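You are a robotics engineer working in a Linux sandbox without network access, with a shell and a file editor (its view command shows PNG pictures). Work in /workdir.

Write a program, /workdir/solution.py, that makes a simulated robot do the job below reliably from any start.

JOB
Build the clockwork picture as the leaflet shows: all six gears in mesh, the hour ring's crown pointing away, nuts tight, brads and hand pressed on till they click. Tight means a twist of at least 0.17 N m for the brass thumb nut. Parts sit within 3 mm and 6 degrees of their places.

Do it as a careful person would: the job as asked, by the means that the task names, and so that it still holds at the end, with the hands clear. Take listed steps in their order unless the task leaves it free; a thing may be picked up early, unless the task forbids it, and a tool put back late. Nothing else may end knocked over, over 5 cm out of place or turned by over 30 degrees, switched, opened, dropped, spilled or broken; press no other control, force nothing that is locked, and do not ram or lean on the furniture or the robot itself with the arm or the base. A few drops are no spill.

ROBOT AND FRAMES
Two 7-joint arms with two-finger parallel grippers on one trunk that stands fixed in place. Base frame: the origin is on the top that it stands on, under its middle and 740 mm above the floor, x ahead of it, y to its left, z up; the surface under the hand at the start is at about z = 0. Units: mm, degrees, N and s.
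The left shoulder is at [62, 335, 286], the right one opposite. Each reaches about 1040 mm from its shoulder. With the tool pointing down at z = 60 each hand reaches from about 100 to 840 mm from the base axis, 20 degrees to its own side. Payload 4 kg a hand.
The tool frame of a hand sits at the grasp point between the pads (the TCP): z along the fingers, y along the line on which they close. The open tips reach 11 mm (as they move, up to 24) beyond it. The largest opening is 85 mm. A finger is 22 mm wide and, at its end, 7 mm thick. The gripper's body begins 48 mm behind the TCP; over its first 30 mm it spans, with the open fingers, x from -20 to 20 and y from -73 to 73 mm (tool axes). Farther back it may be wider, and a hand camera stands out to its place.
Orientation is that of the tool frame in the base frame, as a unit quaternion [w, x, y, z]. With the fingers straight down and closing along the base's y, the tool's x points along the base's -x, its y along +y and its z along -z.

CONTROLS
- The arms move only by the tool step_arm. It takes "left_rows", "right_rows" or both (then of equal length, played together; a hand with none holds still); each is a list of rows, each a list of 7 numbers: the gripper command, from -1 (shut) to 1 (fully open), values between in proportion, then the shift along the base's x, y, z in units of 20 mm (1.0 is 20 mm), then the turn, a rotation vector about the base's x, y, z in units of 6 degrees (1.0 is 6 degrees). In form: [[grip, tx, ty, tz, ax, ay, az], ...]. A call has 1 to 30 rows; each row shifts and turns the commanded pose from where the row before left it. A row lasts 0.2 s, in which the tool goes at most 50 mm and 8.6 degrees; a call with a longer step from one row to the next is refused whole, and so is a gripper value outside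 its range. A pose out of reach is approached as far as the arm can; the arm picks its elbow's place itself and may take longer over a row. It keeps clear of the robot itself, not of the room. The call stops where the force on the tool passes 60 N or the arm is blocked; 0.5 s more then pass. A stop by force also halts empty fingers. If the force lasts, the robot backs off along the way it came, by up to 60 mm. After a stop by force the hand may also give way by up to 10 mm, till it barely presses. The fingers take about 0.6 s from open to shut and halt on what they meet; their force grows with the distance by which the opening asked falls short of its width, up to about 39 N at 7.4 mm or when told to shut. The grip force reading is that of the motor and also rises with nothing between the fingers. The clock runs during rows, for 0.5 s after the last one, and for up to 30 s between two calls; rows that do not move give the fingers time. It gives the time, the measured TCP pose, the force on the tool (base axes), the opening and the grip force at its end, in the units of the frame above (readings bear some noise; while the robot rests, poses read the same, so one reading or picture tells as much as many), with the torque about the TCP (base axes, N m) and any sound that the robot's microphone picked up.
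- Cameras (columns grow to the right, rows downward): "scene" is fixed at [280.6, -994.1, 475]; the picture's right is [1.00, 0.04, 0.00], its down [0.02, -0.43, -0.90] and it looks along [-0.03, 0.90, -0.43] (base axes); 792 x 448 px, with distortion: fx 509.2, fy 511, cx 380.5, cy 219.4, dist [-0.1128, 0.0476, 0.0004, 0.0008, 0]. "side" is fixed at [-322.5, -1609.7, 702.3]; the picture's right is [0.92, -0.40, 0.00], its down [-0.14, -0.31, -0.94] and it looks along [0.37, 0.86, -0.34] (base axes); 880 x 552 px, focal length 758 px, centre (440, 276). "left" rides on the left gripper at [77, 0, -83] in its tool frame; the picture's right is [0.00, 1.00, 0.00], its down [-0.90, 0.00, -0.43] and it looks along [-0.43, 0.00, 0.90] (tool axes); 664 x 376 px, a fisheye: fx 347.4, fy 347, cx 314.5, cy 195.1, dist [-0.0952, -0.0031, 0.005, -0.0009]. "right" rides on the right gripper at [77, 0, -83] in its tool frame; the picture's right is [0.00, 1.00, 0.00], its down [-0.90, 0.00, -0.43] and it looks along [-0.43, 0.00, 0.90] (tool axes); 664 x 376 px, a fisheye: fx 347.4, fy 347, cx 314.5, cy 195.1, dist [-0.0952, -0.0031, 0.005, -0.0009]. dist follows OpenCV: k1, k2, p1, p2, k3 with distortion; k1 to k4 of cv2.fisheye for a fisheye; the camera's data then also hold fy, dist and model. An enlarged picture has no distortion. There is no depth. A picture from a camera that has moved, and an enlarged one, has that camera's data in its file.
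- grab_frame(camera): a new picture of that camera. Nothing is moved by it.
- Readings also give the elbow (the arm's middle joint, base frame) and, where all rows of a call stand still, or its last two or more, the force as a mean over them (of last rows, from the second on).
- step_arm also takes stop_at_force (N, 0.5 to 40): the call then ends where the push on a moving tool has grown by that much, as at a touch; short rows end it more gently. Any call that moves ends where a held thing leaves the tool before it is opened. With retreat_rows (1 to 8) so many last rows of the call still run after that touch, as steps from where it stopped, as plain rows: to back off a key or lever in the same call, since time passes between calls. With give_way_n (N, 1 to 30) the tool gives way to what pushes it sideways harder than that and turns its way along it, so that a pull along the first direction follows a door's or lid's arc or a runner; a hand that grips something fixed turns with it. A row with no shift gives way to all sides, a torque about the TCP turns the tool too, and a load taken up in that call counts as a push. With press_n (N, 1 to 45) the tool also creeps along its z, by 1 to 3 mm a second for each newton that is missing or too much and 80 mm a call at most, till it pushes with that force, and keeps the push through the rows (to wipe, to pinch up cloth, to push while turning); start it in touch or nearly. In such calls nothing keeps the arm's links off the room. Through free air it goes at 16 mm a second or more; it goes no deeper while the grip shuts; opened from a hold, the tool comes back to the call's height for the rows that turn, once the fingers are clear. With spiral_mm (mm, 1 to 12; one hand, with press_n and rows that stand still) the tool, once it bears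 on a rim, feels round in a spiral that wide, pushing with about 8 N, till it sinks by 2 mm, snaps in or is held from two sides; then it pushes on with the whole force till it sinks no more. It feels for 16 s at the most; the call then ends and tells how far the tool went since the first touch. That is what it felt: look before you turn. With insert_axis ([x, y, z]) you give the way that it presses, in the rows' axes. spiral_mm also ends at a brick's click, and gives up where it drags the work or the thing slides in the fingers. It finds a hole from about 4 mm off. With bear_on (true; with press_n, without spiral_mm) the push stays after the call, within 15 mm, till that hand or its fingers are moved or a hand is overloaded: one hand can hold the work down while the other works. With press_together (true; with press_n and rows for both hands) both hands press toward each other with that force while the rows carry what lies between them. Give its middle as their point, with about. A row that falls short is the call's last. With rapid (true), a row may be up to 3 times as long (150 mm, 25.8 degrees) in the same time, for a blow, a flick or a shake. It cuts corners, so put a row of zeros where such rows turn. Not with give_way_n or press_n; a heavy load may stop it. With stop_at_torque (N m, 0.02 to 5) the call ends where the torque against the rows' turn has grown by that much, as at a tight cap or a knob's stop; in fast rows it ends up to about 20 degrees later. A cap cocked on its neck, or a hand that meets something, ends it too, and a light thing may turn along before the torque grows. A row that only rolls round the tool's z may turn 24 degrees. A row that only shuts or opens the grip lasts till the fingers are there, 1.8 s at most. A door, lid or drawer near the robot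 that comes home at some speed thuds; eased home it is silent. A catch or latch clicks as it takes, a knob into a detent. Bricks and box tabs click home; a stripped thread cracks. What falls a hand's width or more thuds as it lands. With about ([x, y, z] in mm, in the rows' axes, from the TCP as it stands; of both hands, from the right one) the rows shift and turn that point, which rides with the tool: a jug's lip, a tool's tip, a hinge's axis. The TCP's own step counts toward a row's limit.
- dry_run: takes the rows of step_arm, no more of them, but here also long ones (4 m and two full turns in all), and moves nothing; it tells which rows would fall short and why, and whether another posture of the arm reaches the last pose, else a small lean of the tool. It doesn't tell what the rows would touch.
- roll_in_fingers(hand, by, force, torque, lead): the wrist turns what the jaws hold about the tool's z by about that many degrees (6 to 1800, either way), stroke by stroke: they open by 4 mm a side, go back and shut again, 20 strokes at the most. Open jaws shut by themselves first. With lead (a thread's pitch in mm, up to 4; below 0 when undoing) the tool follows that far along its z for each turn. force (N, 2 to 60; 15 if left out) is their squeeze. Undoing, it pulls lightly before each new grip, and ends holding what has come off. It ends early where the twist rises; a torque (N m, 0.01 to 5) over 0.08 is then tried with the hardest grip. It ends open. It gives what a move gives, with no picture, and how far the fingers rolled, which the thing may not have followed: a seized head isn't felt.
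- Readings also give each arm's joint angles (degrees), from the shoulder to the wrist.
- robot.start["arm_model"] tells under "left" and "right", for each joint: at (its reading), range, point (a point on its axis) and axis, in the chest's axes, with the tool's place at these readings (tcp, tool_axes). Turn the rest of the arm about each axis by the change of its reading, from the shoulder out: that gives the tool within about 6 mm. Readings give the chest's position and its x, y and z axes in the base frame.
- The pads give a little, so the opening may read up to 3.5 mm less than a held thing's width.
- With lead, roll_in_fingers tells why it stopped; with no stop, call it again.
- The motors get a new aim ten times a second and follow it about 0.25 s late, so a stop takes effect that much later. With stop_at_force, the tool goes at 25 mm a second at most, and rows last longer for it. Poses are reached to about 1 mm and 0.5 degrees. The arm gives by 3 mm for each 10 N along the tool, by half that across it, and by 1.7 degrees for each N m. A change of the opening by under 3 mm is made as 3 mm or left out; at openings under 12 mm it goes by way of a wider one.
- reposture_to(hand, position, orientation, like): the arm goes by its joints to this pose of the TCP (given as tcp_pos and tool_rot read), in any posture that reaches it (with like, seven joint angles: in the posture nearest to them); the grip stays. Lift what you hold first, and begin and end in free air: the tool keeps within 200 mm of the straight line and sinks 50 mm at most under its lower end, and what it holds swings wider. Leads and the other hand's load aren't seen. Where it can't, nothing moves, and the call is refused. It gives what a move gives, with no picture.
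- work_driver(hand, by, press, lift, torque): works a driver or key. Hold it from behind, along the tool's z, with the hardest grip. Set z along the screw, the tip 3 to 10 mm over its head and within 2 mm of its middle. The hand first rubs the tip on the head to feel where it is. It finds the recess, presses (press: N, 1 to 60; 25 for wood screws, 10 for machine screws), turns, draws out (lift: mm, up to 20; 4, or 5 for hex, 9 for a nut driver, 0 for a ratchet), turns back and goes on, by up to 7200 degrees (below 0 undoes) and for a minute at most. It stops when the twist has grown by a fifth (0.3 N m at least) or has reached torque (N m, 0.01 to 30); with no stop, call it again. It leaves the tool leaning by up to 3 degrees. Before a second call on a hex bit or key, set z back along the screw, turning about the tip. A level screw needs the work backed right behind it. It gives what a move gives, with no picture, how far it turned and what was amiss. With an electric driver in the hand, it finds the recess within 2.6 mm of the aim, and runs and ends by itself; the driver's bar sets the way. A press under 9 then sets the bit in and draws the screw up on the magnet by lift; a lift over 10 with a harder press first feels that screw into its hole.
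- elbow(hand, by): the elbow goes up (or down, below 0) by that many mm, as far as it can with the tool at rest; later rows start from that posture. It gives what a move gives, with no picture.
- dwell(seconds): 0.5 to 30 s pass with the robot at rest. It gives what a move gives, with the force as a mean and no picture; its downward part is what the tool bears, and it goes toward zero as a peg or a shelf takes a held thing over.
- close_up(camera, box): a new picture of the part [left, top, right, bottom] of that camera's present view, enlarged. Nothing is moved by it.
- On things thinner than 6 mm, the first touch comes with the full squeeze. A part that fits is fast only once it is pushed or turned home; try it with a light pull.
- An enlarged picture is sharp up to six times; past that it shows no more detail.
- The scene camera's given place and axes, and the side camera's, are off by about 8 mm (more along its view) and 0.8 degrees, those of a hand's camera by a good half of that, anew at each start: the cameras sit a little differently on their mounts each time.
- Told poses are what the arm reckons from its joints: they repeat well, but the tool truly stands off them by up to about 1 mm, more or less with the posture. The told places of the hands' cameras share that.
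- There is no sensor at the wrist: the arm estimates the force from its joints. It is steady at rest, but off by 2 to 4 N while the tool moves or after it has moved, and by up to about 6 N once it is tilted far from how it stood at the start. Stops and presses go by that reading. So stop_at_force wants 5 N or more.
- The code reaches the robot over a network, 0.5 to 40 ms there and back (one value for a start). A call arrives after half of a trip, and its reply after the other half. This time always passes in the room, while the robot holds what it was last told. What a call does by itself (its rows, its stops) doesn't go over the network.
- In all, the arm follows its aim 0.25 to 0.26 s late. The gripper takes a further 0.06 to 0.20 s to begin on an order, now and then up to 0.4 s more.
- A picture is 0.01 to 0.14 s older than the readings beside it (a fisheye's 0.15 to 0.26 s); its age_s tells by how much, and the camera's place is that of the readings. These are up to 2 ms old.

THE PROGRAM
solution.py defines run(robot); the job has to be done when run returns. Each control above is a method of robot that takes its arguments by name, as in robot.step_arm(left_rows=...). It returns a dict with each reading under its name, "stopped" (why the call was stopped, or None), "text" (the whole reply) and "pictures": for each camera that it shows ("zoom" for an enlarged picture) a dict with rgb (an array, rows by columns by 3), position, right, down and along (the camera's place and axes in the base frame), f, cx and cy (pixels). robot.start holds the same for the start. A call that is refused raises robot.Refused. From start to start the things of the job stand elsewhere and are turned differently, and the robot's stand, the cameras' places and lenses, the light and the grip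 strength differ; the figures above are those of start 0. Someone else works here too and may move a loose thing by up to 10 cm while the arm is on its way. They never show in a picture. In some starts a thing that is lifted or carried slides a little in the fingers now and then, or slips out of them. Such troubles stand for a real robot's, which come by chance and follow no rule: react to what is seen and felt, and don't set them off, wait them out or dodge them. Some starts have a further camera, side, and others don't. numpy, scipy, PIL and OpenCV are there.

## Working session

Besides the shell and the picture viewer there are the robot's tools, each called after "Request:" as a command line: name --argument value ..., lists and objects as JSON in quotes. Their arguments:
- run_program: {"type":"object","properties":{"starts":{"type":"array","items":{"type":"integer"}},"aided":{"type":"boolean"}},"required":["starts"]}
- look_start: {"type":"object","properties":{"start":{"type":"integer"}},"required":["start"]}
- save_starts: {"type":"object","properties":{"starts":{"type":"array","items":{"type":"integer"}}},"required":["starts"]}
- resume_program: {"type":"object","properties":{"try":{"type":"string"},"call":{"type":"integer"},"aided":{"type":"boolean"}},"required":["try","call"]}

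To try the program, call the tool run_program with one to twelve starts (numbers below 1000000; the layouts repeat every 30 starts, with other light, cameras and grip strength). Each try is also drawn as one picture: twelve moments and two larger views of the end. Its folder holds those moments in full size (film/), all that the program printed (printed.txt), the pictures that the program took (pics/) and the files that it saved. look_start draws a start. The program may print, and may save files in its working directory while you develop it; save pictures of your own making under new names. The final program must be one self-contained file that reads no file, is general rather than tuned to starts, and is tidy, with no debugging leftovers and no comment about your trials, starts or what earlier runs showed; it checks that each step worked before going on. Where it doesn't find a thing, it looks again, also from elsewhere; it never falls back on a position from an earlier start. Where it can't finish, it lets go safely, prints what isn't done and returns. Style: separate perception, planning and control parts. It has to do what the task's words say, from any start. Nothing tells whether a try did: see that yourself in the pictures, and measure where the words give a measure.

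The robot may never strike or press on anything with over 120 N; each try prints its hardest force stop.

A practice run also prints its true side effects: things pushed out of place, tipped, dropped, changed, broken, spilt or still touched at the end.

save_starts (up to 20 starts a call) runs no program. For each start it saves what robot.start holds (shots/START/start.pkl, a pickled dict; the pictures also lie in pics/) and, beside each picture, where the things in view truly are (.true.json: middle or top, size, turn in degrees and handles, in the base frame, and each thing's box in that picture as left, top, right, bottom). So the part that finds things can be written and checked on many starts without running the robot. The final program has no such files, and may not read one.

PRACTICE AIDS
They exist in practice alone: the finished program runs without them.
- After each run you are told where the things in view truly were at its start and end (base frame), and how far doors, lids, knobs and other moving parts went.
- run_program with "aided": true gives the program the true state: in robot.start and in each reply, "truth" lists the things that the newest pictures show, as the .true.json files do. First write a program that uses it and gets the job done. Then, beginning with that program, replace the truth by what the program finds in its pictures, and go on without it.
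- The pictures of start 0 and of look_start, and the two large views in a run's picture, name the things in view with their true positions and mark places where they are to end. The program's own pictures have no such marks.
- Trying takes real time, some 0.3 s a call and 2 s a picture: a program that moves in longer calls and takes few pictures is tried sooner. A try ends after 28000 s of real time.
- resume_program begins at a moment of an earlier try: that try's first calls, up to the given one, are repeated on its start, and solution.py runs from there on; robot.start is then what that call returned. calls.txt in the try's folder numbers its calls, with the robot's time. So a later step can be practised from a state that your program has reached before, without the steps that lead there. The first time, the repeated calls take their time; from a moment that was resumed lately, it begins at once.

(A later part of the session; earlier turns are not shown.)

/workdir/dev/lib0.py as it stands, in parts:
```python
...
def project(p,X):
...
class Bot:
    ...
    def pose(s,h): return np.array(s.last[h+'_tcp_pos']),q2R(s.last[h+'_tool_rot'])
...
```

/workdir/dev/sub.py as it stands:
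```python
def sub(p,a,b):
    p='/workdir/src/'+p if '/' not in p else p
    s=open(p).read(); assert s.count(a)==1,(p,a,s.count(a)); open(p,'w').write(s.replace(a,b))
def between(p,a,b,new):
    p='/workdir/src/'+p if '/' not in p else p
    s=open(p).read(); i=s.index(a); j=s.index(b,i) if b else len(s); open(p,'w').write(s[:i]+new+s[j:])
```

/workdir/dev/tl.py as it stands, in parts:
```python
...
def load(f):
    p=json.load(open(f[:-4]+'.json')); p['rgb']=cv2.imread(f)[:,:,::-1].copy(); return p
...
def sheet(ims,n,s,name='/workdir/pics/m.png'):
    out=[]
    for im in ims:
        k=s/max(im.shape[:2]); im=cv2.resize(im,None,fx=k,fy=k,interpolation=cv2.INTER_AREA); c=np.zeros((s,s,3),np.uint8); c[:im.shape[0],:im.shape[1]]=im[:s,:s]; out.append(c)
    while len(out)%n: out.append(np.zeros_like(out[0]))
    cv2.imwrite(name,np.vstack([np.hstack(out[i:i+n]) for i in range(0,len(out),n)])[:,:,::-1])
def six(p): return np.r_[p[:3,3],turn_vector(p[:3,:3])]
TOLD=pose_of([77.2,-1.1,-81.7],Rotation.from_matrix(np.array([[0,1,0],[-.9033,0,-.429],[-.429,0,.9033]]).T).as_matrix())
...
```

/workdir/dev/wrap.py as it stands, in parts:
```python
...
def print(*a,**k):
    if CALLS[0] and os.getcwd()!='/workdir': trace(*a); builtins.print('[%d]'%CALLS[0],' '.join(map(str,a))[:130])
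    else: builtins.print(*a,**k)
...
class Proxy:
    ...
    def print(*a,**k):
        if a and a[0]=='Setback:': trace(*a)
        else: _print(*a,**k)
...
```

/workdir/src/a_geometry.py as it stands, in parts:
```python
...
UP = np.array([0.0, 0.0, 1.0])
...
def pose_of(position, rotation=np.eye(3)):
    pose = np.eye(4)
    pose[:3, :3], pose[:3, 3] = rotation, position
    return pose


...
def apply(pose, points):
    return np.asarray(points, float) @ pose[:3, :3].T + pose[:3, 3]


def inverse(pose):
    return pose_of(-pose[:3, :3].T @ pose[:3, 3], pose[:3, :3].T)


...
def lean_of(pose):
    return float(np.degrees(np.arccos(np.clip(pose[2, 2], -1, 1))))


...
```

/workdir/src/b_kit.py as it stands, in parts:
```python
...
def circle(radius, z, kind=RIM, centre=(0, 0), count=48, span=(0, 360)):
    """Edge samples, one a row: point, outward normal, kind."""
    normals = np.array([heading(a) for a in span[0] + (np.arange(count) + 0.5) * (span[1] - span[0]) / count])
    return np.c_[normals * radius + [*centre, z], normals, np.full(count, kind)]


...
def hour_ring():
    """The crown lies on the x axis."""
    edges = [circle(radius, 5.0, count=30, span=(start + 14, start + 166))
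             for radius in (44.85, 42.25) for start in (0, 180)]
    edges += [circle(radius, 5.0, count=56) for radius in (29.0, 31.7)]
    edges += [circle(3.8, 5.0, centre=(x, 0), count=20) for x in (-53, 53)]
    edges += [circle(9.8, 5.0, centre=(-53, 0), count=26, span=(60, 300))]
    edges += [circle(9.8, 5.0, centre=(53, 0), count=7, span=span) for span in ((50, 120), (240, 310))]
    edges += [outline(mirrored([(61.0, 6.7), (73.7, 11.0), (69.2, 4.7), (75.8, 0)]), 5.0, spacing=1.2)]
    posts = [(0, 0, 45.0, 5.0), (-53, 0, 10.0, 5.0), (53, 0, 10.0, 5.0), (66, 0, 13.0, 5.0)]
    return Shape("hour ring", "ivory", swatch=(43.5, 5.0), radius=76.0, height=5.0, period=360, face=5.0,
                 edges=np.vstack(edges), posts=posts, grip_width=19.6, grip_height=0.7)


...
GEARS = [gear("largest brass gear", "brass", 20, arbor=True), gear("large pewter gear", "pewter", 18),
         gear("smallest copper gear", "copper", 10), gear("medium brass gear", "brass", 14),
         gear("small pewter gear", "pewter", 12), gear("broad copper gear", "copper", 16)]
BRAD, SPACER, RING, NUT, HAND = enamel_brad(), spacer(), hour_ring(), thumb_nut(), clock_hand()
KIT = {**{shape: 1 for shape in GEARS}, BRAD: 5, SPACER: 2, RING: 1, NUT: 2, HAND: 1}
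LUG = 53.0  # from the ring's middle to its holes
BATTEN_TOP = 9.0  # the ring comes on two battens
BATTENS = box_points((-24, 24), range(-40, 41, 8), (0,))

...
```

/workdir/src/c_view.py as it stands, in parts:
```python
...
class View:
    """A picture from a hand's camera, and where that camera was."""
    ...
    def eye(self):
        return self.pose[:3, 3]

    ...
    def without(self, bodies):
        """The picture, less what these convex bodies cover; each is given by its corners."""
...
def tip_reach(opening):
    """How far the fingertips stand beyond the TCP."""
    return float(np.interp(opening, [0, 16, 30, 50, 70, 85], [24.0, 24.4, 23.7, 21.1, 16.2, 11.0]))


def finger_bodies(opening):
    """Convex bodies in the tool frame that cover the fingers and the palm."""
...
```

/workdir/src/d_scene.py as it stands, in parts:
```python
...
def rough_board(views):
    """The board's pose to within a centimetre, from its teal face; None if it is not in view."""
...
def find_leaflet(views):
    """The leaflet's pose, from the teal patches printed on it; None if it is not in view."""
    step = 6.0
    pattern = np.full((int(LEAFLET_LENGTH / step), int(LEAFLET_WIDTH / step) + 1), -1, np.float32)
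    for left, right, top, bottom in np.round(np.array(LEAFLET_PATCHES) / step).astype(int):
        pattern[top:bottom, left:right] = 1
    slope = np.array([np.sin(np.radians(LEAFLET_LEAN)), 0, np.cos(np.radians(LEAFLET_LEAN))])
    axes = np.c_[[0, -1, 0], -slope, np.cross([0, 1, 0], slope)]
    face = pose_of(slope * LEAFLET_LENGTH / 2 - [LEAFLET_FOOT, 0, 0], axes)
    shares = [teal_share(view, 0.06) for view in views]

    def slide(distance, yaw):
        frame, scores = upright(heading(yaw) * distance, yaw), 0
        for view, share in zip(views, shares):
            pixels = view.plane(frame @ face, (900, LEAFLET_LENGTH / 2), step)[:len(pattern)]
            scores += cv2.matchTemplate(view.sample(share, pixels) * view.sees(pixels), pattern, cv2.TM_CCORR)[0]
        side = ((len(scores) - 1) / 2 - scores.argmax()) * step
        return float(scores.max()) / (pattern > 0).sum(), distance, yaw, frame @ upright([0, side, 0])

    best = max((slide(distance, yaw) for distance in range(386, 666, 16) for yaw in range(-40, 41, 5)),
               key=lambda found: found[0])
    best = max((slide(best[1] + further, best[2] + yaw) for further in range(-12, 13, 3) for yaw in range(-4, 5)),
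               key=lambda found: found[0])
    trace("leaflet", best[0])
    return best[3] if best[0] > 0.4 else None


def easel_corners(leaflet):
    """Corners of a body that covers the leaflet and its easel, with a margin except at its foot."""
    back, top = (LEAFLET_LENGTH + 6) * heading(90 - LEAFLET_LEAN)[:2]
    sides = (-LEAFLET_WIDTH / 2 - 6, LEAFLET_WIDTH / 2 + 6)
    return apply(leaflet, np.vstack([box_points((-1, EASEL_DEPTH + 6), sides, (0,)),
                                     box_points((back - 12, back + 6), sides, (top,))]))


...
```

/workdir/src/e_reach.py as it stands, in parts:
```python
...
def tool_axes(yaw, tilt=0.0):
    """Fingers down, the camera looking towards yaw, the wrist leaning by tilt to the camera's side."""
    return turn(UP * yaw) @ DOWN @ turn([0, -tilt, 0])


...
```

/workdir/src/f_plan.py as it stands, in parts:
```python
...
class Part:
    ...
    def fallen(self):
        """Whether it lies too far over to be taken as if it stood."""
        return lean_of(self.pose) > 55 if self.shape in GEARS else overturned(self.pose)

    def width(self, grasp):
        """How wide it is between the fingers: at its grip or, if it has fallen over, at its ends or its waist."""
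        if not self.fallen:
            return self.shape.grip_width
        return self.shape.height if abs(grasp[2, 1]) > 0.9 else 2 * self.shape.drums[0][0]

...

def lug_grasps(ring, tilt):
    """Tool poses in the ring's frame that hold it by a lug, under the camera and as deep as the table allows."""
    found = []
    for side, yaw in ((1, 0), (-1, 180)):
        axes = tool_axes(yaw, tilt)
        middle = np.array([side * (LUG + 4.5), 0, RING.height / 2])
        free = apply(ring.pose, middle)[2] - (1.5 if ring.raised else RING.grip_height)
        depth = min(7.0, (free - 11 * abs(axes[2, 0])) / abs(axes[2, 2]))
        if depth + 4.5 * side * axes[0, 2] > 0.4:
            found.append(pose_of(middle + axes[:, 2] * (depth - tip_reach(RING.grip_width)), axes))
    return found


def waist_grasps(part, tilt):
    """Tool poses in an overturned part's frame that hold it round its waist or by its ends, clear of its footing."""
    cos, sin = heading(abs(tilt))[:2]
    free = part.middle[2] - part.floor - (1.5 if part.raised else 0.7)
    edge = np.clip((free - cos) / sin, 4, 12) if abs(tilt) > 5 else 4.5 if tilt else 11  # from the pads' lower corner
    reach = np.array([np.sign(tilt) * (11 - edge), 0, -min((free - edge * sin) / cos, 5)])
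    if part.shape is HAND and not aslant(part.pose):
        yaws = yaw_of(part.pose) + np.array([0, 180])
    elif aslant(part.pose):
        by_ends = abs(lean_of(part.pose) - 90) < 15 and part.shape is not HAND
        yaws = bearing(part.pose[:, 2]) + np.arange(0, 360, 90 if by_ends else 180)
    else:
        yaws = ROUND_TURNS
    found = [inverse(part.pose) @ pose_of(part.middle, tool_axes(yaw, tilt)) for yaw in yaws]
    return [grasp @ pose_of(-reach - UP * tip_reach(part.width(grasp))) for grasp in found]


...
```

Request:
run_program --starts '[15,16,17,18,19]'

```text
start 15: the program ran to its end; ended at 767 s after 425 calls; force stops 0; side effects: none; picture: runs/041_start15/film.png
truly, at the start (base frame, mm): largest brass gear middle [398.0, 212.0, 14.0], turned 107.0 degrees; large pewter gear middle [115.0, -465.0, 7.0], turned -59.0 degrees; smallest copper gear middle [502.0, 49.0, 7.0], turned 46.0 degrees; medium brass gear middle [251.0, -645.0, 7.0], turned -173.0 degrees; small pewter gear middle [532.0, -513.0, 7.0], turned 147.0 degrees; broad copper gear middle [378.0, -590.0, 7.0], turned 86.0 degrees; copper spacer middle [157.0, -149.0, 7.0], turned -89.0 degrees; copper spacer middle [146.0, -53.0, 7.0], turned 77.0 degrees; hour ring middle [265.0, 102.0, 12.0], turned 0.0 degrees; enamel brad middle [167.0, -592.0, 6.0], turned 137.0 degrees; enamel brad middle [312.0, -477.0, 6.0], turned 114.0 degrees; enamel brad middle [353.0, -522.0, 6.0], turned 159.0 degrees; enamel brad middle [188.0, -419.0, 6.0], turned -30.0 degrees; enamel brad middle [286.0, 225.0, 6.0], turned 157.0 degrees; brass thumb nut middle [208.0, -114.0, 7.0], turned -87.0 degrees; brass thumb nut middle [136.0, 146.0, 7.0], turned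 -97.0 degrees
truly, at the end (base frame, mm): largest brass gear middle [315.0, -128.0, 34.0], turned -169.0 degrees; large pewter gear middle [327.0, -184.0, 27.0], turned 54.0 degrees; smallest copper gear middle [292.0, -209.0, 27.0], turned 55.0 degrees; medium brass gear middle [282.0, -244.0, 27.0], turned 75.0 degrees; small pewter gear middle [320.0, -256.0, 27.0], turned -22.0 degrees; broad copper gear middle [346.0, -290.0, 27.0], turned 138.0 degrees; copper spacer middle [262.0, -127.0, 25.0], turned 62.0 degrees; copper spacer middle [368.0, -127.0, 25.0], turned -118.0 degrees; hour ring middle [307.0, -50.0, 15.0], turned -56.0 degrees; enamel brad middle [282.0, -244.0, 40.0], turned -75.0 degrees; enamel brad middle [291.0, -209.0, 40.0], turned -121.0 degrees; enamel brad middle [327.0, -184.0, 40.0], turned 150.0 degrees; enamel brad middle [346.0, -291.0, 40.0], turned -105.0 degrees; enamel brad middle [320.0, -257.0, 40.0], turned -30.0 degrees; brass thumb nut middle [208.0, -114.0, 7.0], turned -87.0 degrees; brass thumb nut middle [136.0, 146.0, 7.0], turned -97.0 degrees
Setback: the largest brass gear slipped out of the fingers
Setback: the left arm did not get there: stopped in row 13 (left hand): the held thing left the tool; the commanded pose is now the measured one
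Setback: the hour ring is out of reach
Setback: the hour ring is out of reach
Setback: the hour ring is out of reach
Setback: the hour ring is out of reach
Setback: the hour ring is out of reach
Setback: the hour ring is out of reach
Setback: the hour ring is out of reach
Setback: the hour ring is out of reach
Setback: the hour ring is out of reach
Giving up: could not fit the hour ring
Not done: hour ring, brass thumb nut, brass thumb nut, clock hand

start 16: the program ran to its end; ended at 1330 s after 463 calls; force stops 0; side effects: none; picture: runs/041_start16/film.png
truly, at the start (base frame, mm): largest brass gear middle [395.0, 311.0, 14.0], turned -102.0 degrees; large pewter gear middle [417.0, -209.0, 7.0], turned -176.0 degrees; smallest copper gear middle [299.0, 548.0, 7.0], turned -166.0 degrees; medium brass gear middle [149.0, -250.0, 7.0], turned -179.0 degrees; small pewter gear middle [332.0, -281.0, 7.0], turned 86.0 degrees; broad copper gear middle [211.0, -92.0, 7.0], turned 77.0 degrees; copper spacer middle [200.0, 102.0, 7.0], turned -143.0 degrees; copper spacer middle [471.0, 358.0, 7.0], turned -1.0 degrees; hour ring middle [265.0, 402.0, 12.0], turned 0.0 degrees; enamel brad middle [187.0, 5.0, 6.0], turned -115.0 degrees; enamel brad middle [392.0, -303.0, 6.0], turned -64.0 degrees; enamel brad middle [425.0, 106.0, 6.0], turned 31.0 degrees; enamel brad middle [273.0, -341.0, 6.0], turned -148.0 degrees; enamel brad middle [354.0, 429.0, 6.0], turned -84.0 degrees; brass thumb nut middle [192.0, 273.0, 7.0], turned -100.0 degrees; brass thumb nut middle [585.0, 385.0, 7.0], turned 26.0 degrees
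truly, at the end (base frame, mm): largest brass gear middle [316.0, 172.0, 34.0], turned -3.0 degrees; large pewter gear middle [328.0, 116.0, 27.0], turned 168.0 degrees; smallest copper gear middle [292.0, 91.0, 27.0], turned 101.0 degrees; medium brass gear middle [283.0, 56.0, 27.0], turned 120.0 degrees; small pewter gear middle [321.0, 43.0, 27.0], turned -135.0 degrees; broad copper gear middle [347.0, 9.0, 27.0], turned 111.0 degrees; copper spacer middle [263.0, 172.0, 25.0], turned 36.0 degrees; copper spacer middle [369.0, 172.0, 25.0], turned 89.0 degrees; hour ring middle [322.0, 172.0, 34.0], turned -90.0 degrees; enamel brad middle [283.0, 56.0, 40.0], turned -60.0 degrees; enamel brad middle [292.0, 91.0, 40.0], turned -90.0 degrees; enamel brad middle [321.0, 43.0, 40.0], turned -15.0 degrees; enamel brad middle [347.0, 9.0, 40.0], turned -45.0 degrees; enamel brad middle [328.0, 116.0, 40.0], turned -75.0 degrees; brass thumb nut middle [263.0, 173.0, 44.0], turned -78.0 degrees; brass thumb nut middle [369.0, 172.0, 44.0], turned 93.0 degrees
The clockwork picture is built.

start 17: the program ran to its end; ended at 220 s after 121 calls; force stops 9, the hardest at 81 N; side effects: none; picture: runs/041_start17/film.png
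truly, at the start (base frame, mm): largest brass gear middle [281.0, 234.0, 14.0], turned -38.0 degrees; large pewter gear middle [1.0, -198.0, 7.0], turned -170.0 degrees; smallest copper gear middle [96.0, 452.0, 7.0], turned -85.0 degrees; medium brass gear middle [28.0, -95.0, 7.0], turned 154.0 degrees; small pewter gear middle [103.0, -428.0, 7.0], turned -163.0 degrees; broad copper gear middle [283.0, -199.0, 7.0], turned 162.0 degrees; copper spacer middle [186.0, 164.0, 7.0], turned 74.0 degrees; copper spacer middle [85.0, 186.0, 7.0], turned 40.0 degrees; hour ring middle [165.0, 302.0, 12.0], turned 0.0 degrees; enamel brad middle [83.0, -37.0, 6.0], turned -107.0 degrees; enamel brad middle [199.0, -209.0, 6.0], turned -159.0 degrees; enamel brad middle [330.0, 7.0, 6.0], turned 177.0 degrees; enamel brad middle [262.0, -414.0, 6.0], turned -172.0 degrees; enamel brad middle [408.0, 337.0, 6.0], turned -155.0 degrees; brass thumb nut middle [385.0, 288.0, 7.0], turned -36.0 degrees; brass thumb nut middle [35.0, 136.0, 7.0], turned 6.0 degrees
truly, at the end (base frame, mm): largest brass gear middle [199.0, 228.0, 14.0], turned 3.0 degrees; large pewter gear middle [1.0, -198.0, 7.0], turned -170.0 degrees; smallest copper gear middle [96.0, 452.0, 7.0], turned -85.0 degrees; medium brass gear middle [28.0, -95.0, 7.0], turned 154.0 degrees; small pewter gear middle [103.0, -428.0, 7.0], turned -163.0 degrees; broad copper gear middle [283.0, -199.0, 7.0], turned 162.0 degrees; copper spacer middle [186.0, 164.0, 7.0], turned 74.0 degrees; copper spacer middle [85.0, 186.0, 7.0], turned 40.0 degrees; hour ring middle [150.0, 297.0, 12.0], turned 1.0 degrees; enamel brad middle [83.0, -37.0, 6.0], turned -107.0 degrees; enamel brad middle [199.0, -209.0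, 6.0], turned -159.0 degrees; enamel brad middle [314.0, 23.0, 6.0], turned -63.0 degrees; enamel brad middle [262.0, -414.0, 6.0], turned -172.0 degrees; enamel brad middle [408.0, 337.0, 6.0], turned -155.0 degrees; brass thumb nut middle [334.0, 413.0, 7.0], turned -152.0 degrees; brass thumb nut middle [35.0, 136.0, 7.0], turned 6.0 degrees
Setback: the right arm did not get there: stopped in row 29 (right hand): the force on the tool passed its limit at 76 N (the readings are from after the stop); the commanded pose is now the measured one
Setback: the right arm did not get there: stopped in row 11 (right hand): the force on the tool passed its limit at 66 N (the readings are from after the stop); the commanded pose is now the measured one
Setback: the right arm did not get there: stopped in row 10 (right hand): the force on the tool passed its limit at 68 N (the readings are from after the stop); the commanded pose is now the measured one
Setback: the right arm did not get there: stopped in row 6 (right hand): the force on the tool passed its limit at 81 N (the readings are from after the stop); the commanded pose is now the measured one
Setback: the right arm did not get there: stopped in row 3 (right hand): the force on the tool passed its limit at 79 N (the readings are from after the stop); the commanded pose is now the measured one
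Setback: the right arm did not get there: stopped in row 3 (right hand): the held thing left the tool; the commanded pose is now the measured one
Setback: the right arm did not get there: stopped in row 4 (right hand): the force on the tool passed its limit at 80 N (the readings are from after the stop); the commanded pose is now the measured one
Setback: the right arm did not get there: stopped in row 5 (right hand): the force on the tool passed its limit at 76 N (the readings are from after the stop); the commanded pose is now the measured one
Setback: the right arm did not get there: stopped in row 6 (right hand): the force on the tool passed its limit at 72 N (the readings are from after the stop); the commanded pose is now the measured one
Setback: the right arm did not get there: stopped in row 7 (right hand): the force on the tool passed its limit at 66 N (the readings are from after the stop); the commanded pose is now the measured one
Giving up: could not fit the largest brass gear
Not done: largest brass gear, large pewter gear, smallest copper gear, medium brass gear, small pewter gear, broad copper gear, enamel brad, enamel brad, enamel brad, enamel brad, enamel brad, copper spacer, copper spacer, hour ring, brass thumb nut, brass thumb nut, clock hand

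start 18: the program ran to its end; ended at 1389 s after 539 calls; force stops 0; side effects: none; picture: runs/041_start18/film.png
truly, at the start (base frame, mm): largest brass gear middle [306.0, 446.0, 14.0], turned -133.0 degrees; large pewter gear middle [398.0, -340.0, 7.0], turned -147.0 degrees; smallest copper gear middle [317.0, 188.0, 7.0], turned 179.0 degrees; medium brass gear middle [117.0, 91.0, 7.0], turned 92.0 degrees; small pewter gear middle [143.0, -80.0, 7.0], turned -18.0 degrees; broad copper gear middle [273.0, -348.0, 7.0], turned -58.0 degrees; copper spacer middle [136.0, 230.0, 7.0], turned -53.0 degrees; copper spacer middle [325.0, 361.0, 7.0], turned 106.0 degrees; hour ring middle [215.0, 302.0, 12.0], turned 0.0 degrees; enamel brad middle [384.0, 94.0, 6.0], turned -65.0 degrees; enamel brad middle [213.0, -450.0, 6.0], turned 71.0 degrees; enamel brad middle [191.0, -347.0, 6.0], turned 60.0 degrees; enamel brad middle [54.0, -181.0, 6.0], turned -170.0 degrees; enamel brad middle [144.0, 347.0, 6.0], turned -24.0 degrees; brass thumb nut middle [316.0, 302.0, 7.0], turned 52.0 degrees; brass thumb nut middle [511.0, 393.0, 7.0], turned 174.0 degrees
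truly, at the end (base frame, mm): largest brass gear middle [266.0, 72.0, 34.0], turned -69.0 degrees; large pewter gear middle [278.0, 15.0, 27.0], turned 62.0 degrees; smallest copper gear middle [243.0, -9.0, 27.0], turned -177.0 degrees; medium brass gear middle [233.0, -45.0, 27.0], turned -15.0 degrees; small pewter gear middle [271.0, -57.0, 27.0], turned 114.0 degrees; broad copper gear middle [297.0, -91.0, 27.0], turned 83.0 degrees; copper spacer middle [319.0, 72.0, 25.0], turned -51.0 degrees; copper spacer middle [213.0, 73.0, 25.0], turned -179.0 degrees; hour ring middle [272.0, 72.0, 34.0], turned -90.0 degrees; enamel brad middle [278.0, 15.0, 40.0], turned 30.0 degrees; enamel brad middle [271.0, -57.0, 40.0], turned 165.0 degrees; enamel brad middle [233.0, -45.0, 40.0], turned 60.0 degrees; enamel brad middle [243.0, -9.0, 40.0], turned -97.0 degrees; enamel brad middle [297.0, -91.0, 40.0], turned -150.0 degrees; brass thumb nut middle [213.0, 72.0, 44.0], turned -57.0 degrees; brass thumb nut middle [319.0, 72.0, 44.0], turned 16.0 degrees
Setback: the left arm did not get there: stopped in row 6 (left hand): the held thing left the tool; the commanded pose is now the measured one
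Setback: the right arm did not get there: stopped in row 8 (right hand): the held thing left the tool; the commanded pose is now the measured one
Setback: the copper spacer has moved
The clockwork picture is built.

start 19: the program ran to its end; ended at 1245 s after 469 calls; force stops 0; side effects: none; picture: runs/041_start19/film.png
truly, at the start (base frame, mm): largest brass gear middle [510.0, 191.0, 14.0], turned -61.0 degrees; large pewter gear middle [122.0, -447.0, 7.0], turned 8.0 degrees; smallest copper gear middle [420.0, 125.0, 7.0], turned 92.0 degrees; medium brass gear middle [180.0, -292.0, 7.0], turned 134.0 degrees; small pewter gear middle [415.0, -360.0, 7.0], turned -141.0 degrees; broad copper gear middle [266.0, -350.0, 7.0], turned -28.0 degrees; copper spacer middle [171.0, 34.0, 7.0], turned 173.0 degrees; copper spacer middle [260.0, 73.0, 7.0], turned -121.0 degrees; hour ring middle [265.0, 202.0, 12.0], turned 0.0 degrees; enamel brad middle [157.0, -206.0, 6.0], turned 35.0 degrees; enamel brad middle [311.0, -553.0, 6.0], turned -80.0 degrees; enamel brad middle [400.0, -536.0, 6.0], turned 77.0 degrees; enamel brad middle [327.0, -441.0, 6.0], turned 12.0 degrees; enamel brad middle [189.0, -117.0, 6.0], turned 104.0 degrees; brass thumb nut middle [587.0, 220.0, 7.0], turned 145.0 degrees; brass thumb nut middle [190.0, 206.0, 7.0], turned -12.0 degrees
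truly, at the end (base frame, mm): largest brass gear middle [315.0, -28.0, 34.0], turned 147.0 degrees; large pewter gear middle [327.0, -85.0, 27.0], turned 102.0 degrees; smallest copper gear middle [292.0, -110.0, 27.0], turned -32.0 degrees; medium brass gear middle [282.0, -146.0, 27.0], turned 113.0 degrees; small pewter gear middle [320.0, -158.0, 27.0], turned 178.0 degrees; broad copper gear middle [347.0, -192.0, 27.0], turned 102.0 degrees; copper spacer middle [367.0, -29.0, 25.0], turned -142.0 degrees; copper spacer middle [262.0, -28.0, 25.0], turned -76.0 degrees; hour ring middle [321.0, -28.0, 34.0], turned -90.0 degrees; enamel brad middle [320.0, -158.0, 40.0], turned 45.0 degrees; enamel brad middle [327.0, -85.0, 40.0], turned 120.0 degrees; enamel brad middle [292.0, -110.0, 40.0], turned -90.0 degrees; enamel brad middle [347.0, -191.0, 40.0], turned 45.0 degrees; enamel brad middle [282.0, -145.0, 40.0], turned 30.0 degrees; brass thumb nut middle [368.0, -28.0, 44.0], turned 122.0 degrees; brass thumb nut middle [262.0, -28.0, 44.0], turned -147.0 degrees
The clockwork picture is built.
```

View /workdir/runs/041_start17/film.png

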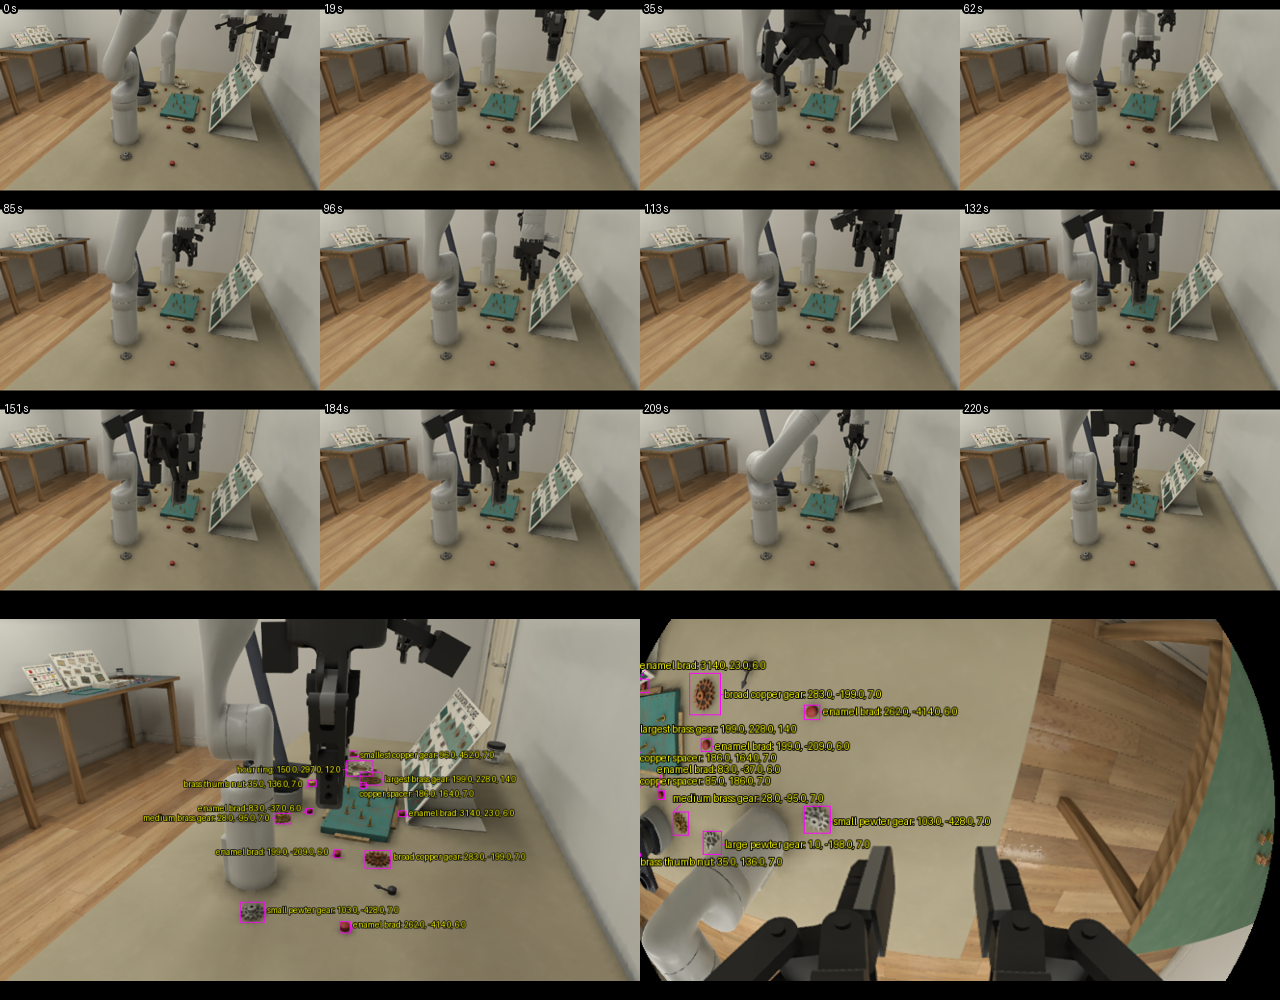

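```bash
cd /workdir && sed -n 92,121p runs/041_start17/calls.txt | tr '\n' ';'; ls runs/041_start17/pics/*.png | xargs -n1 basename | tr '\n' ' '; ls runs/041_start17/film
```

```text
92 162.3 s step_arm;93 162.3 s grab_frame;94 162.5 s close_up;95 165.6 s step_arm;96 165.7 s grab_frame;97 165.9 s close_up;98 166.4 s close_up;99 167.0 s close_up;100 167.1 s close_up;101 174.3 s step_arm;102 174.4 s grab_frame;103 174.6 s close_up;104 178.6 s step_arm;105 178.6 s grab_frame;106 178.8 s close_up;107 179.2 s close_up;108 179.7 s close_up;109 183.8 s step_arm;110 191.1 s step_arm;111 197.2 s step_arm;112 200.3 s step_arm;113 203.1 s step_arm;114 204.9 s step_arm;115 206.2 s step_arm;116 207.5 s step_arm;117 208.7 s step_arm;118 210.2 s step_arm;119 211.8 s step_arm;120 213.7 s step_arm;121 219.8 s step_arm;000_left.png 000_right.png 000_scene.png 000_side.png 001_left.png 002_right.png 013_left.png 017_left.png 019_left.png 023_right.png 027_right.png 029_right.png 032_zoom.png 034_zoom.png 037_zoom.png 039_zoom.png 043_right.png 044_zoom.png 045_zoom.png 046_zoom.png 047_zoom.png 048_zoom.png 049_zoom.png 050_zoom.png 051_zoom.png 052_zoom.png 053_zoom.png 055_zoom.png 056_zoom.png 057_zoom.png 059_right.png 060_zoom.png 061_zoom.png 062_zoom.png 064_zoom.png 065_zoom.png 067_right.png 068_zoom.png 069_zoom.png 072_right.png 073_zoom.png 074_zoom.png 077_right.png 078_zoom.png 080_right.png 081_zoom.png 082_zoom.png 086_zoom.png 089_zoom.png 091_zoom.png 094_zoom.png 098_left.png 099_zoom.png 100_zoom.png 101_zoom.png 102_zoom.png 103_zoom.png 105_left.png 106_zoom.png 107_zoom.png 108_zoom.png 111_left.png 112_zoom.png 114_left.png 115_zoom.png 116_zoom.png 117_zoom.png 118_zoom.png 121_left.png 122_zoom.png 124_left.png 125_zoom.png 126_zoom.png 127_zoom.png 00_0s.png
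01_19s.png
02_35s.png
03_62s.png
04_85s.png
05_96s.png
06_113s.png
07_132s.png
08_151s.png
09_184s.png
10_209s.png
11_220s.png
```

```bash
cd /workdir && cat > dev/t17.py <<'E'
exec(open('/workdir/dev/tl.py').read())
def trace(*a): print('   ',*a)
def overviews(run):
    fs=[f for f in sorted(glob.glob(f'/workdir/runs/{run}/pics/*.png')) if f.endswith(('left.png','right.png')) and int(f.split('/')[-1][:3])>2][:6]
    return [View(load(f),np.eye(4)).without([apply(View(load(f),np.eye(4)).told@inverse(TOLD),b) for b in finger_bodies(85)]) for f in fs]
if __name__=='__main__':
  for run in sys.argv[1:]:
    V=overviews(run); t=time.time(); l=find_leaflet(V); t=time.time()-t; print(run,six(rough_board(V))[[0,1,5]],l is not None and six(l)[[0,1,5]],round(t,1))
E
python dev/t17.py 041_start17; sed -i 's/range(386, 666, 16)/range(210, 770, 16)/' src/d_scene.py; python dev/t17.py 041_start1{5,6,7,8,9} 040_start1{0,1,2,3,4}; python - <<'E'
import sys; sys.argv=['x']
exec(open('/workdir/dev/t17.py').read())
V=overviews('041_start17'); l=find_leaflet(V); ims=[]
for v in V:
    im=v.rgb.copy()
    for u in v.project(easel_corners(l)): cv2.circle(im,tuple(int(x) for x in np.clip(u,-999,1999)),4,(255,0,255),-1)
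    ims.append(cv2.resize(im,None,fx=0.66,fy=0.66))
cv2.imwrite('pics/m.png',np.vstack([np.hstack(ims[:3]),np.hstack(ims[3:])])[:,:,::-1])
E
```

```text
    leaflet 0.47363607060442614
041_start17 [213.95   1.63   1.  ] [437. -12.   0.] 3.3
    leaflet 1.1841067928436388
041_start15 [ 313.43 -196.67    1.  ] [ 439.42 -226.56    5.  ] 5.9
    leaflet 1.4827873039924377
041_start16 [315.75 100.61  -1.  ] [506.25  95.99  -9.  ] 6.3
    leaflet 1.8961448370774021
041_start17 [213.95   1.63   1.  ] [364.   6.   0.] 6.5
    leaflet 1.6924491909475088
041_start18 [266.01   1.47  -1.  ] [469.5   -4.61   9.  ] 6.3
    leaflet 1.368730712021797
041_start19 [ 315.75 -100.61    1.  ] [ 503.41 -103.97  -11.  ] 6.4
    leaflet 1.5900032667927047
040_start10 [314.01  -0.63   1.  ] [487.25  54.86  17.  ] 6.3
    leaflet 1.3979832768016014
040_start11 [318.     0.56  -1.  ] [510.82  -7.97  12.  ] 6.3
    leaflet 1.1658912088523132
040_start12 [ 320.52 -144.54    1.  ] [488.39 -84.15  -7.  ] 6.4
    leaflet 1.5990399452290924
040_start13 [ 267.43 -146.58   -1.  ] [ 460.01 -164.05    2.  ] 6.3
    leaflet 1.3397794567393237
040_start14 [ 315.75 -100.61    1.  ] [ 487.31 -110.9    -8.  ] 5.5
    leaflet 1.8961448370774021
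```

View /workdir/pics/m.png

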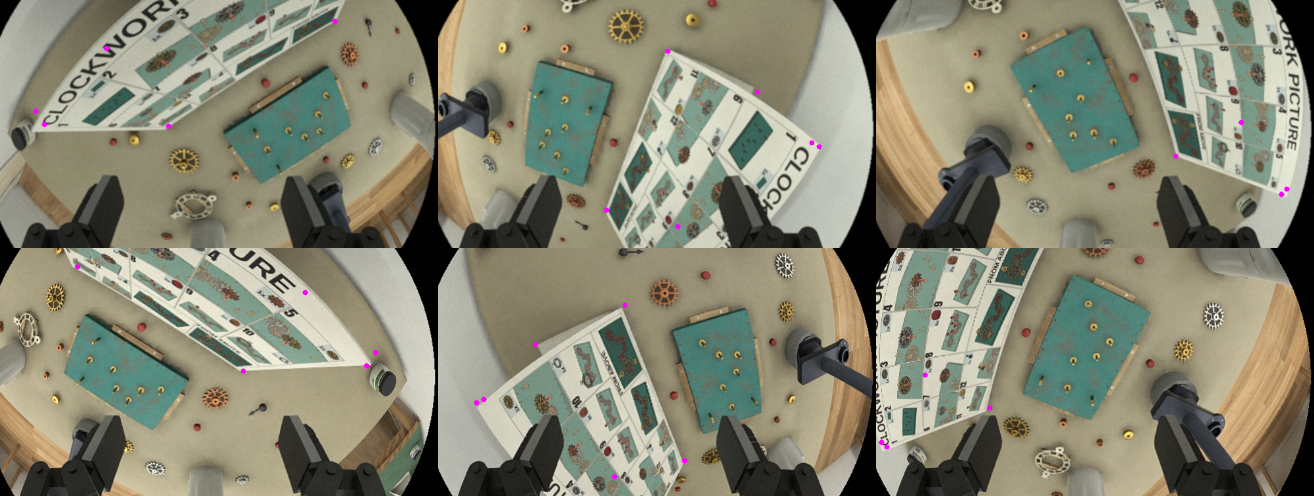

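```bash
cd /workdir && grep -h "leaflet" runs/0[23]*/trace.txt | awk '{print $3}' | sort -n | head -5 | tr '\n' ' '; python - <<'E'
exec(open('/workdir/dev/tl.py').read())
def last(run,n,kind='zoom'): return [load(f)['rgb'] for f in sorted(glob.glob(f'runs/{run}/pics/*{kind}.png'))[-n:]]
sheet(last('041_start15',2)+last('040_start13',1)+last('040_start14',1),4,360)
E
```

```text
1.19 1.21 1.26 1.29 1.29 
```

View /workdir/pics/m.png

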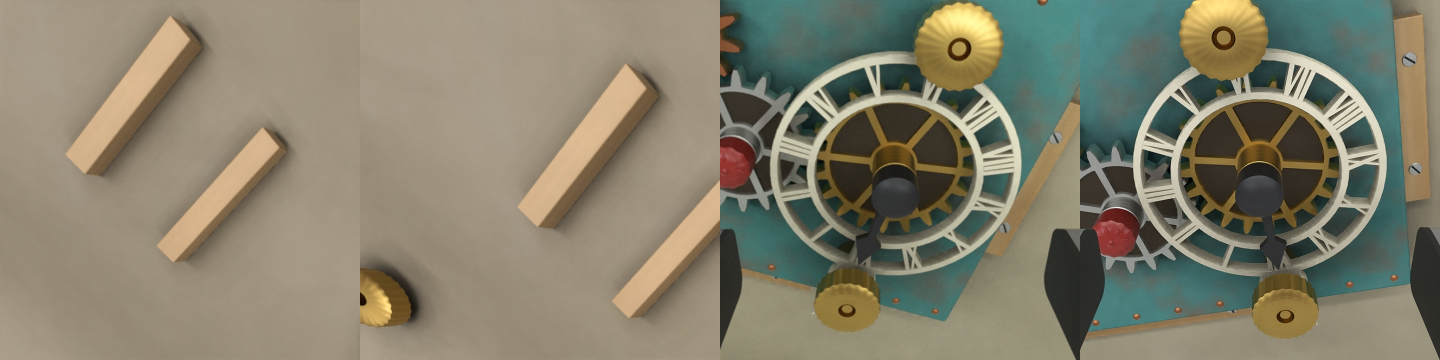

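```bash
cd /workdir && python - <<'E'
exec(open('/workdir/dev/tl.py').read())
fs=sorted(glob.glob('runs/041_start15/pics/*.png'))[-6:-2]; print(fs)
sheet([load(f)['rgb'] for f in fs],4,360)
E
tail -14 runs/041_start15/calls.txt | tr '\n' ';'
```

```text
['runs/041_start15/pics/461_zoom.png', 'runs/041_start15/pics/462_zoom.png', 'runs/041_start15/pics/464_left.png', 'runs/041_start15/pics/465_zoom.png']
412 747.7 s close_up;413 748.5 s close_up;414 749.8 s close_up;415 750.4 s close_up;416 750.8 s close_up;417 751.3 s close_up;418 751.7 s close_up;419 752.3 s close_up;420 758.2 s step_arm;421 758.2 s grab_frame;422 758.4 s close_up;423 759.3 s close_up;424 760.4 s close_up;425 767.4 s step_arm;
```

View /workdir/pics/m.png

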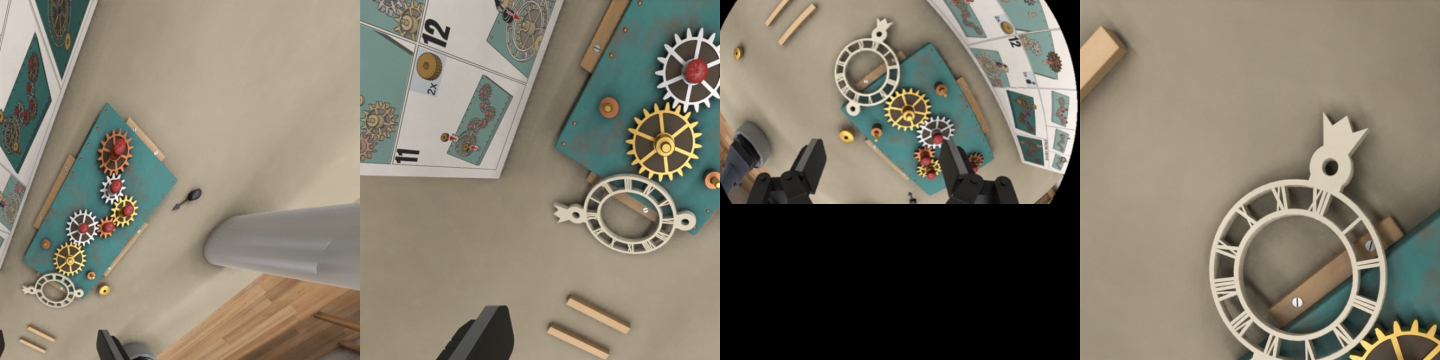

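```bash
cd /workdir && python - <<'E'
exec(open('dev/sub.py').read())
# leaflet
between('d_scene.py','    best = max((slide(distance, yaw) for','def easel_corners','''    rough = sorted((slide(distance, yaw) for distance in range(210, 770, 16) for yaw in range(-40, 41, 5)),
                   key=lambda found: -found[0])
    best = max((slide(distance + further, yaw + more) for _, distance, yaw, _ in rough[:3]
                for further in range(-12, 13, 3) for more in range(-4, 5)), key=lambda found: found[0])
    trace("leaflet", best[0])
    return best[3] if best[0] > 0.7 else None


''')
# ring
sub('b_kit.py','LUG = 53.0  # from the ring\'s middle to its holes\n','LUG = 53.0  # from the ring\'s middle to its holes\nBAND, BAND_WIDTH = 35.9, 18.0  # the radius and the width of its band, as flat pads meet it\n')
sub('b_kit.py','posts=posts, grip_width=19.6, grip_height=0.7)','posts=posts, grip_width=19.6, grip_height=0.7,\n                 tumbles=tuple((16, roll) for roll in range(0, 360, 60)))')
sub('f_plan.py','''        return lean_of(self.pose) > 55 if self.shape in GEARS else''','''        return lean_of(self.pose) > 55 if self.shape in GEARS + [RING] else''')
sub('f_plan.py','''        if not self.fallen:
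            return self.shape.grip_width
''','''        if self.shape is RING:
            return BAND_WIDTH if abs(apply(grasp, UP * tip_reach(BAND_WIDTH))[1]) > 10 else RING.grip_width
        if not self.fallen:
            return self.shape.grip_width
''')
between('f_plan.py','def lug_grasps','def waist_grasps','''def ring_grasps(ring, tilt, holds):
    """Tool poses in the ring's frame that pinch it at these points and yaws, as deep as the table allows."""
    found = []
    for (x, y, _), yaw in holds:
        axes, middle = tool_axes(yaw, tilt), np.array([x, y, RING.height / 2])
        across, _, along = ring.pose[2, :3] @ axes
        free = apply(ring.pose, middle)[2] - (1.5 if ring.raised else RING.grip_height)
        deepest = min(7.0, (free - 11 * abs(across)) / abs(along))
        for depth in [deepest] + [1.2] * (deepest > 2):
            if depth + 4.5 * np.sin(np.radians(tilt)) > 0.4:
                found.append(pose_of(middle + axes[:, 2] * (depth - tip_reach(RING.grip_width)), axes))
    return found


''')
E
git diff --stat 2>/dev/null | tail -1; grep -h "step 13" runs/029_*/trace.txt runs/03[14]*/trace.txt; ls runs/029_start6 | head -30 | tr '\n' ' '
```

```text
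[420] == step 13 hour ring t 774.1
[395] == step 13 hour ring t 696.7
[417] == step 13 hour ring t 776.4
[380] == step 13 hour ring t 698.6
[358] == step 13 hour ring t 633.8
[371] == step 13 hour ring t 657.1
[448] == step 13 hour ring t 843.2
[516] == step 13 hour ring t 942.4
[433] == step 13 hour ring t 791.0
calls.txt film.png printed.txt solution.py state_100.pkl state_116.pkl state_146.pkl state_162.pkl state_178.pkl state_194.pkl state_211.pkl state_235.pkl state_257.pkl state_279.pkl state_302.pkl state_325.pkl state_342.pkl state_371.pkl state_388.pkl state_413.pkl state_454.pkl trace.txt 
```

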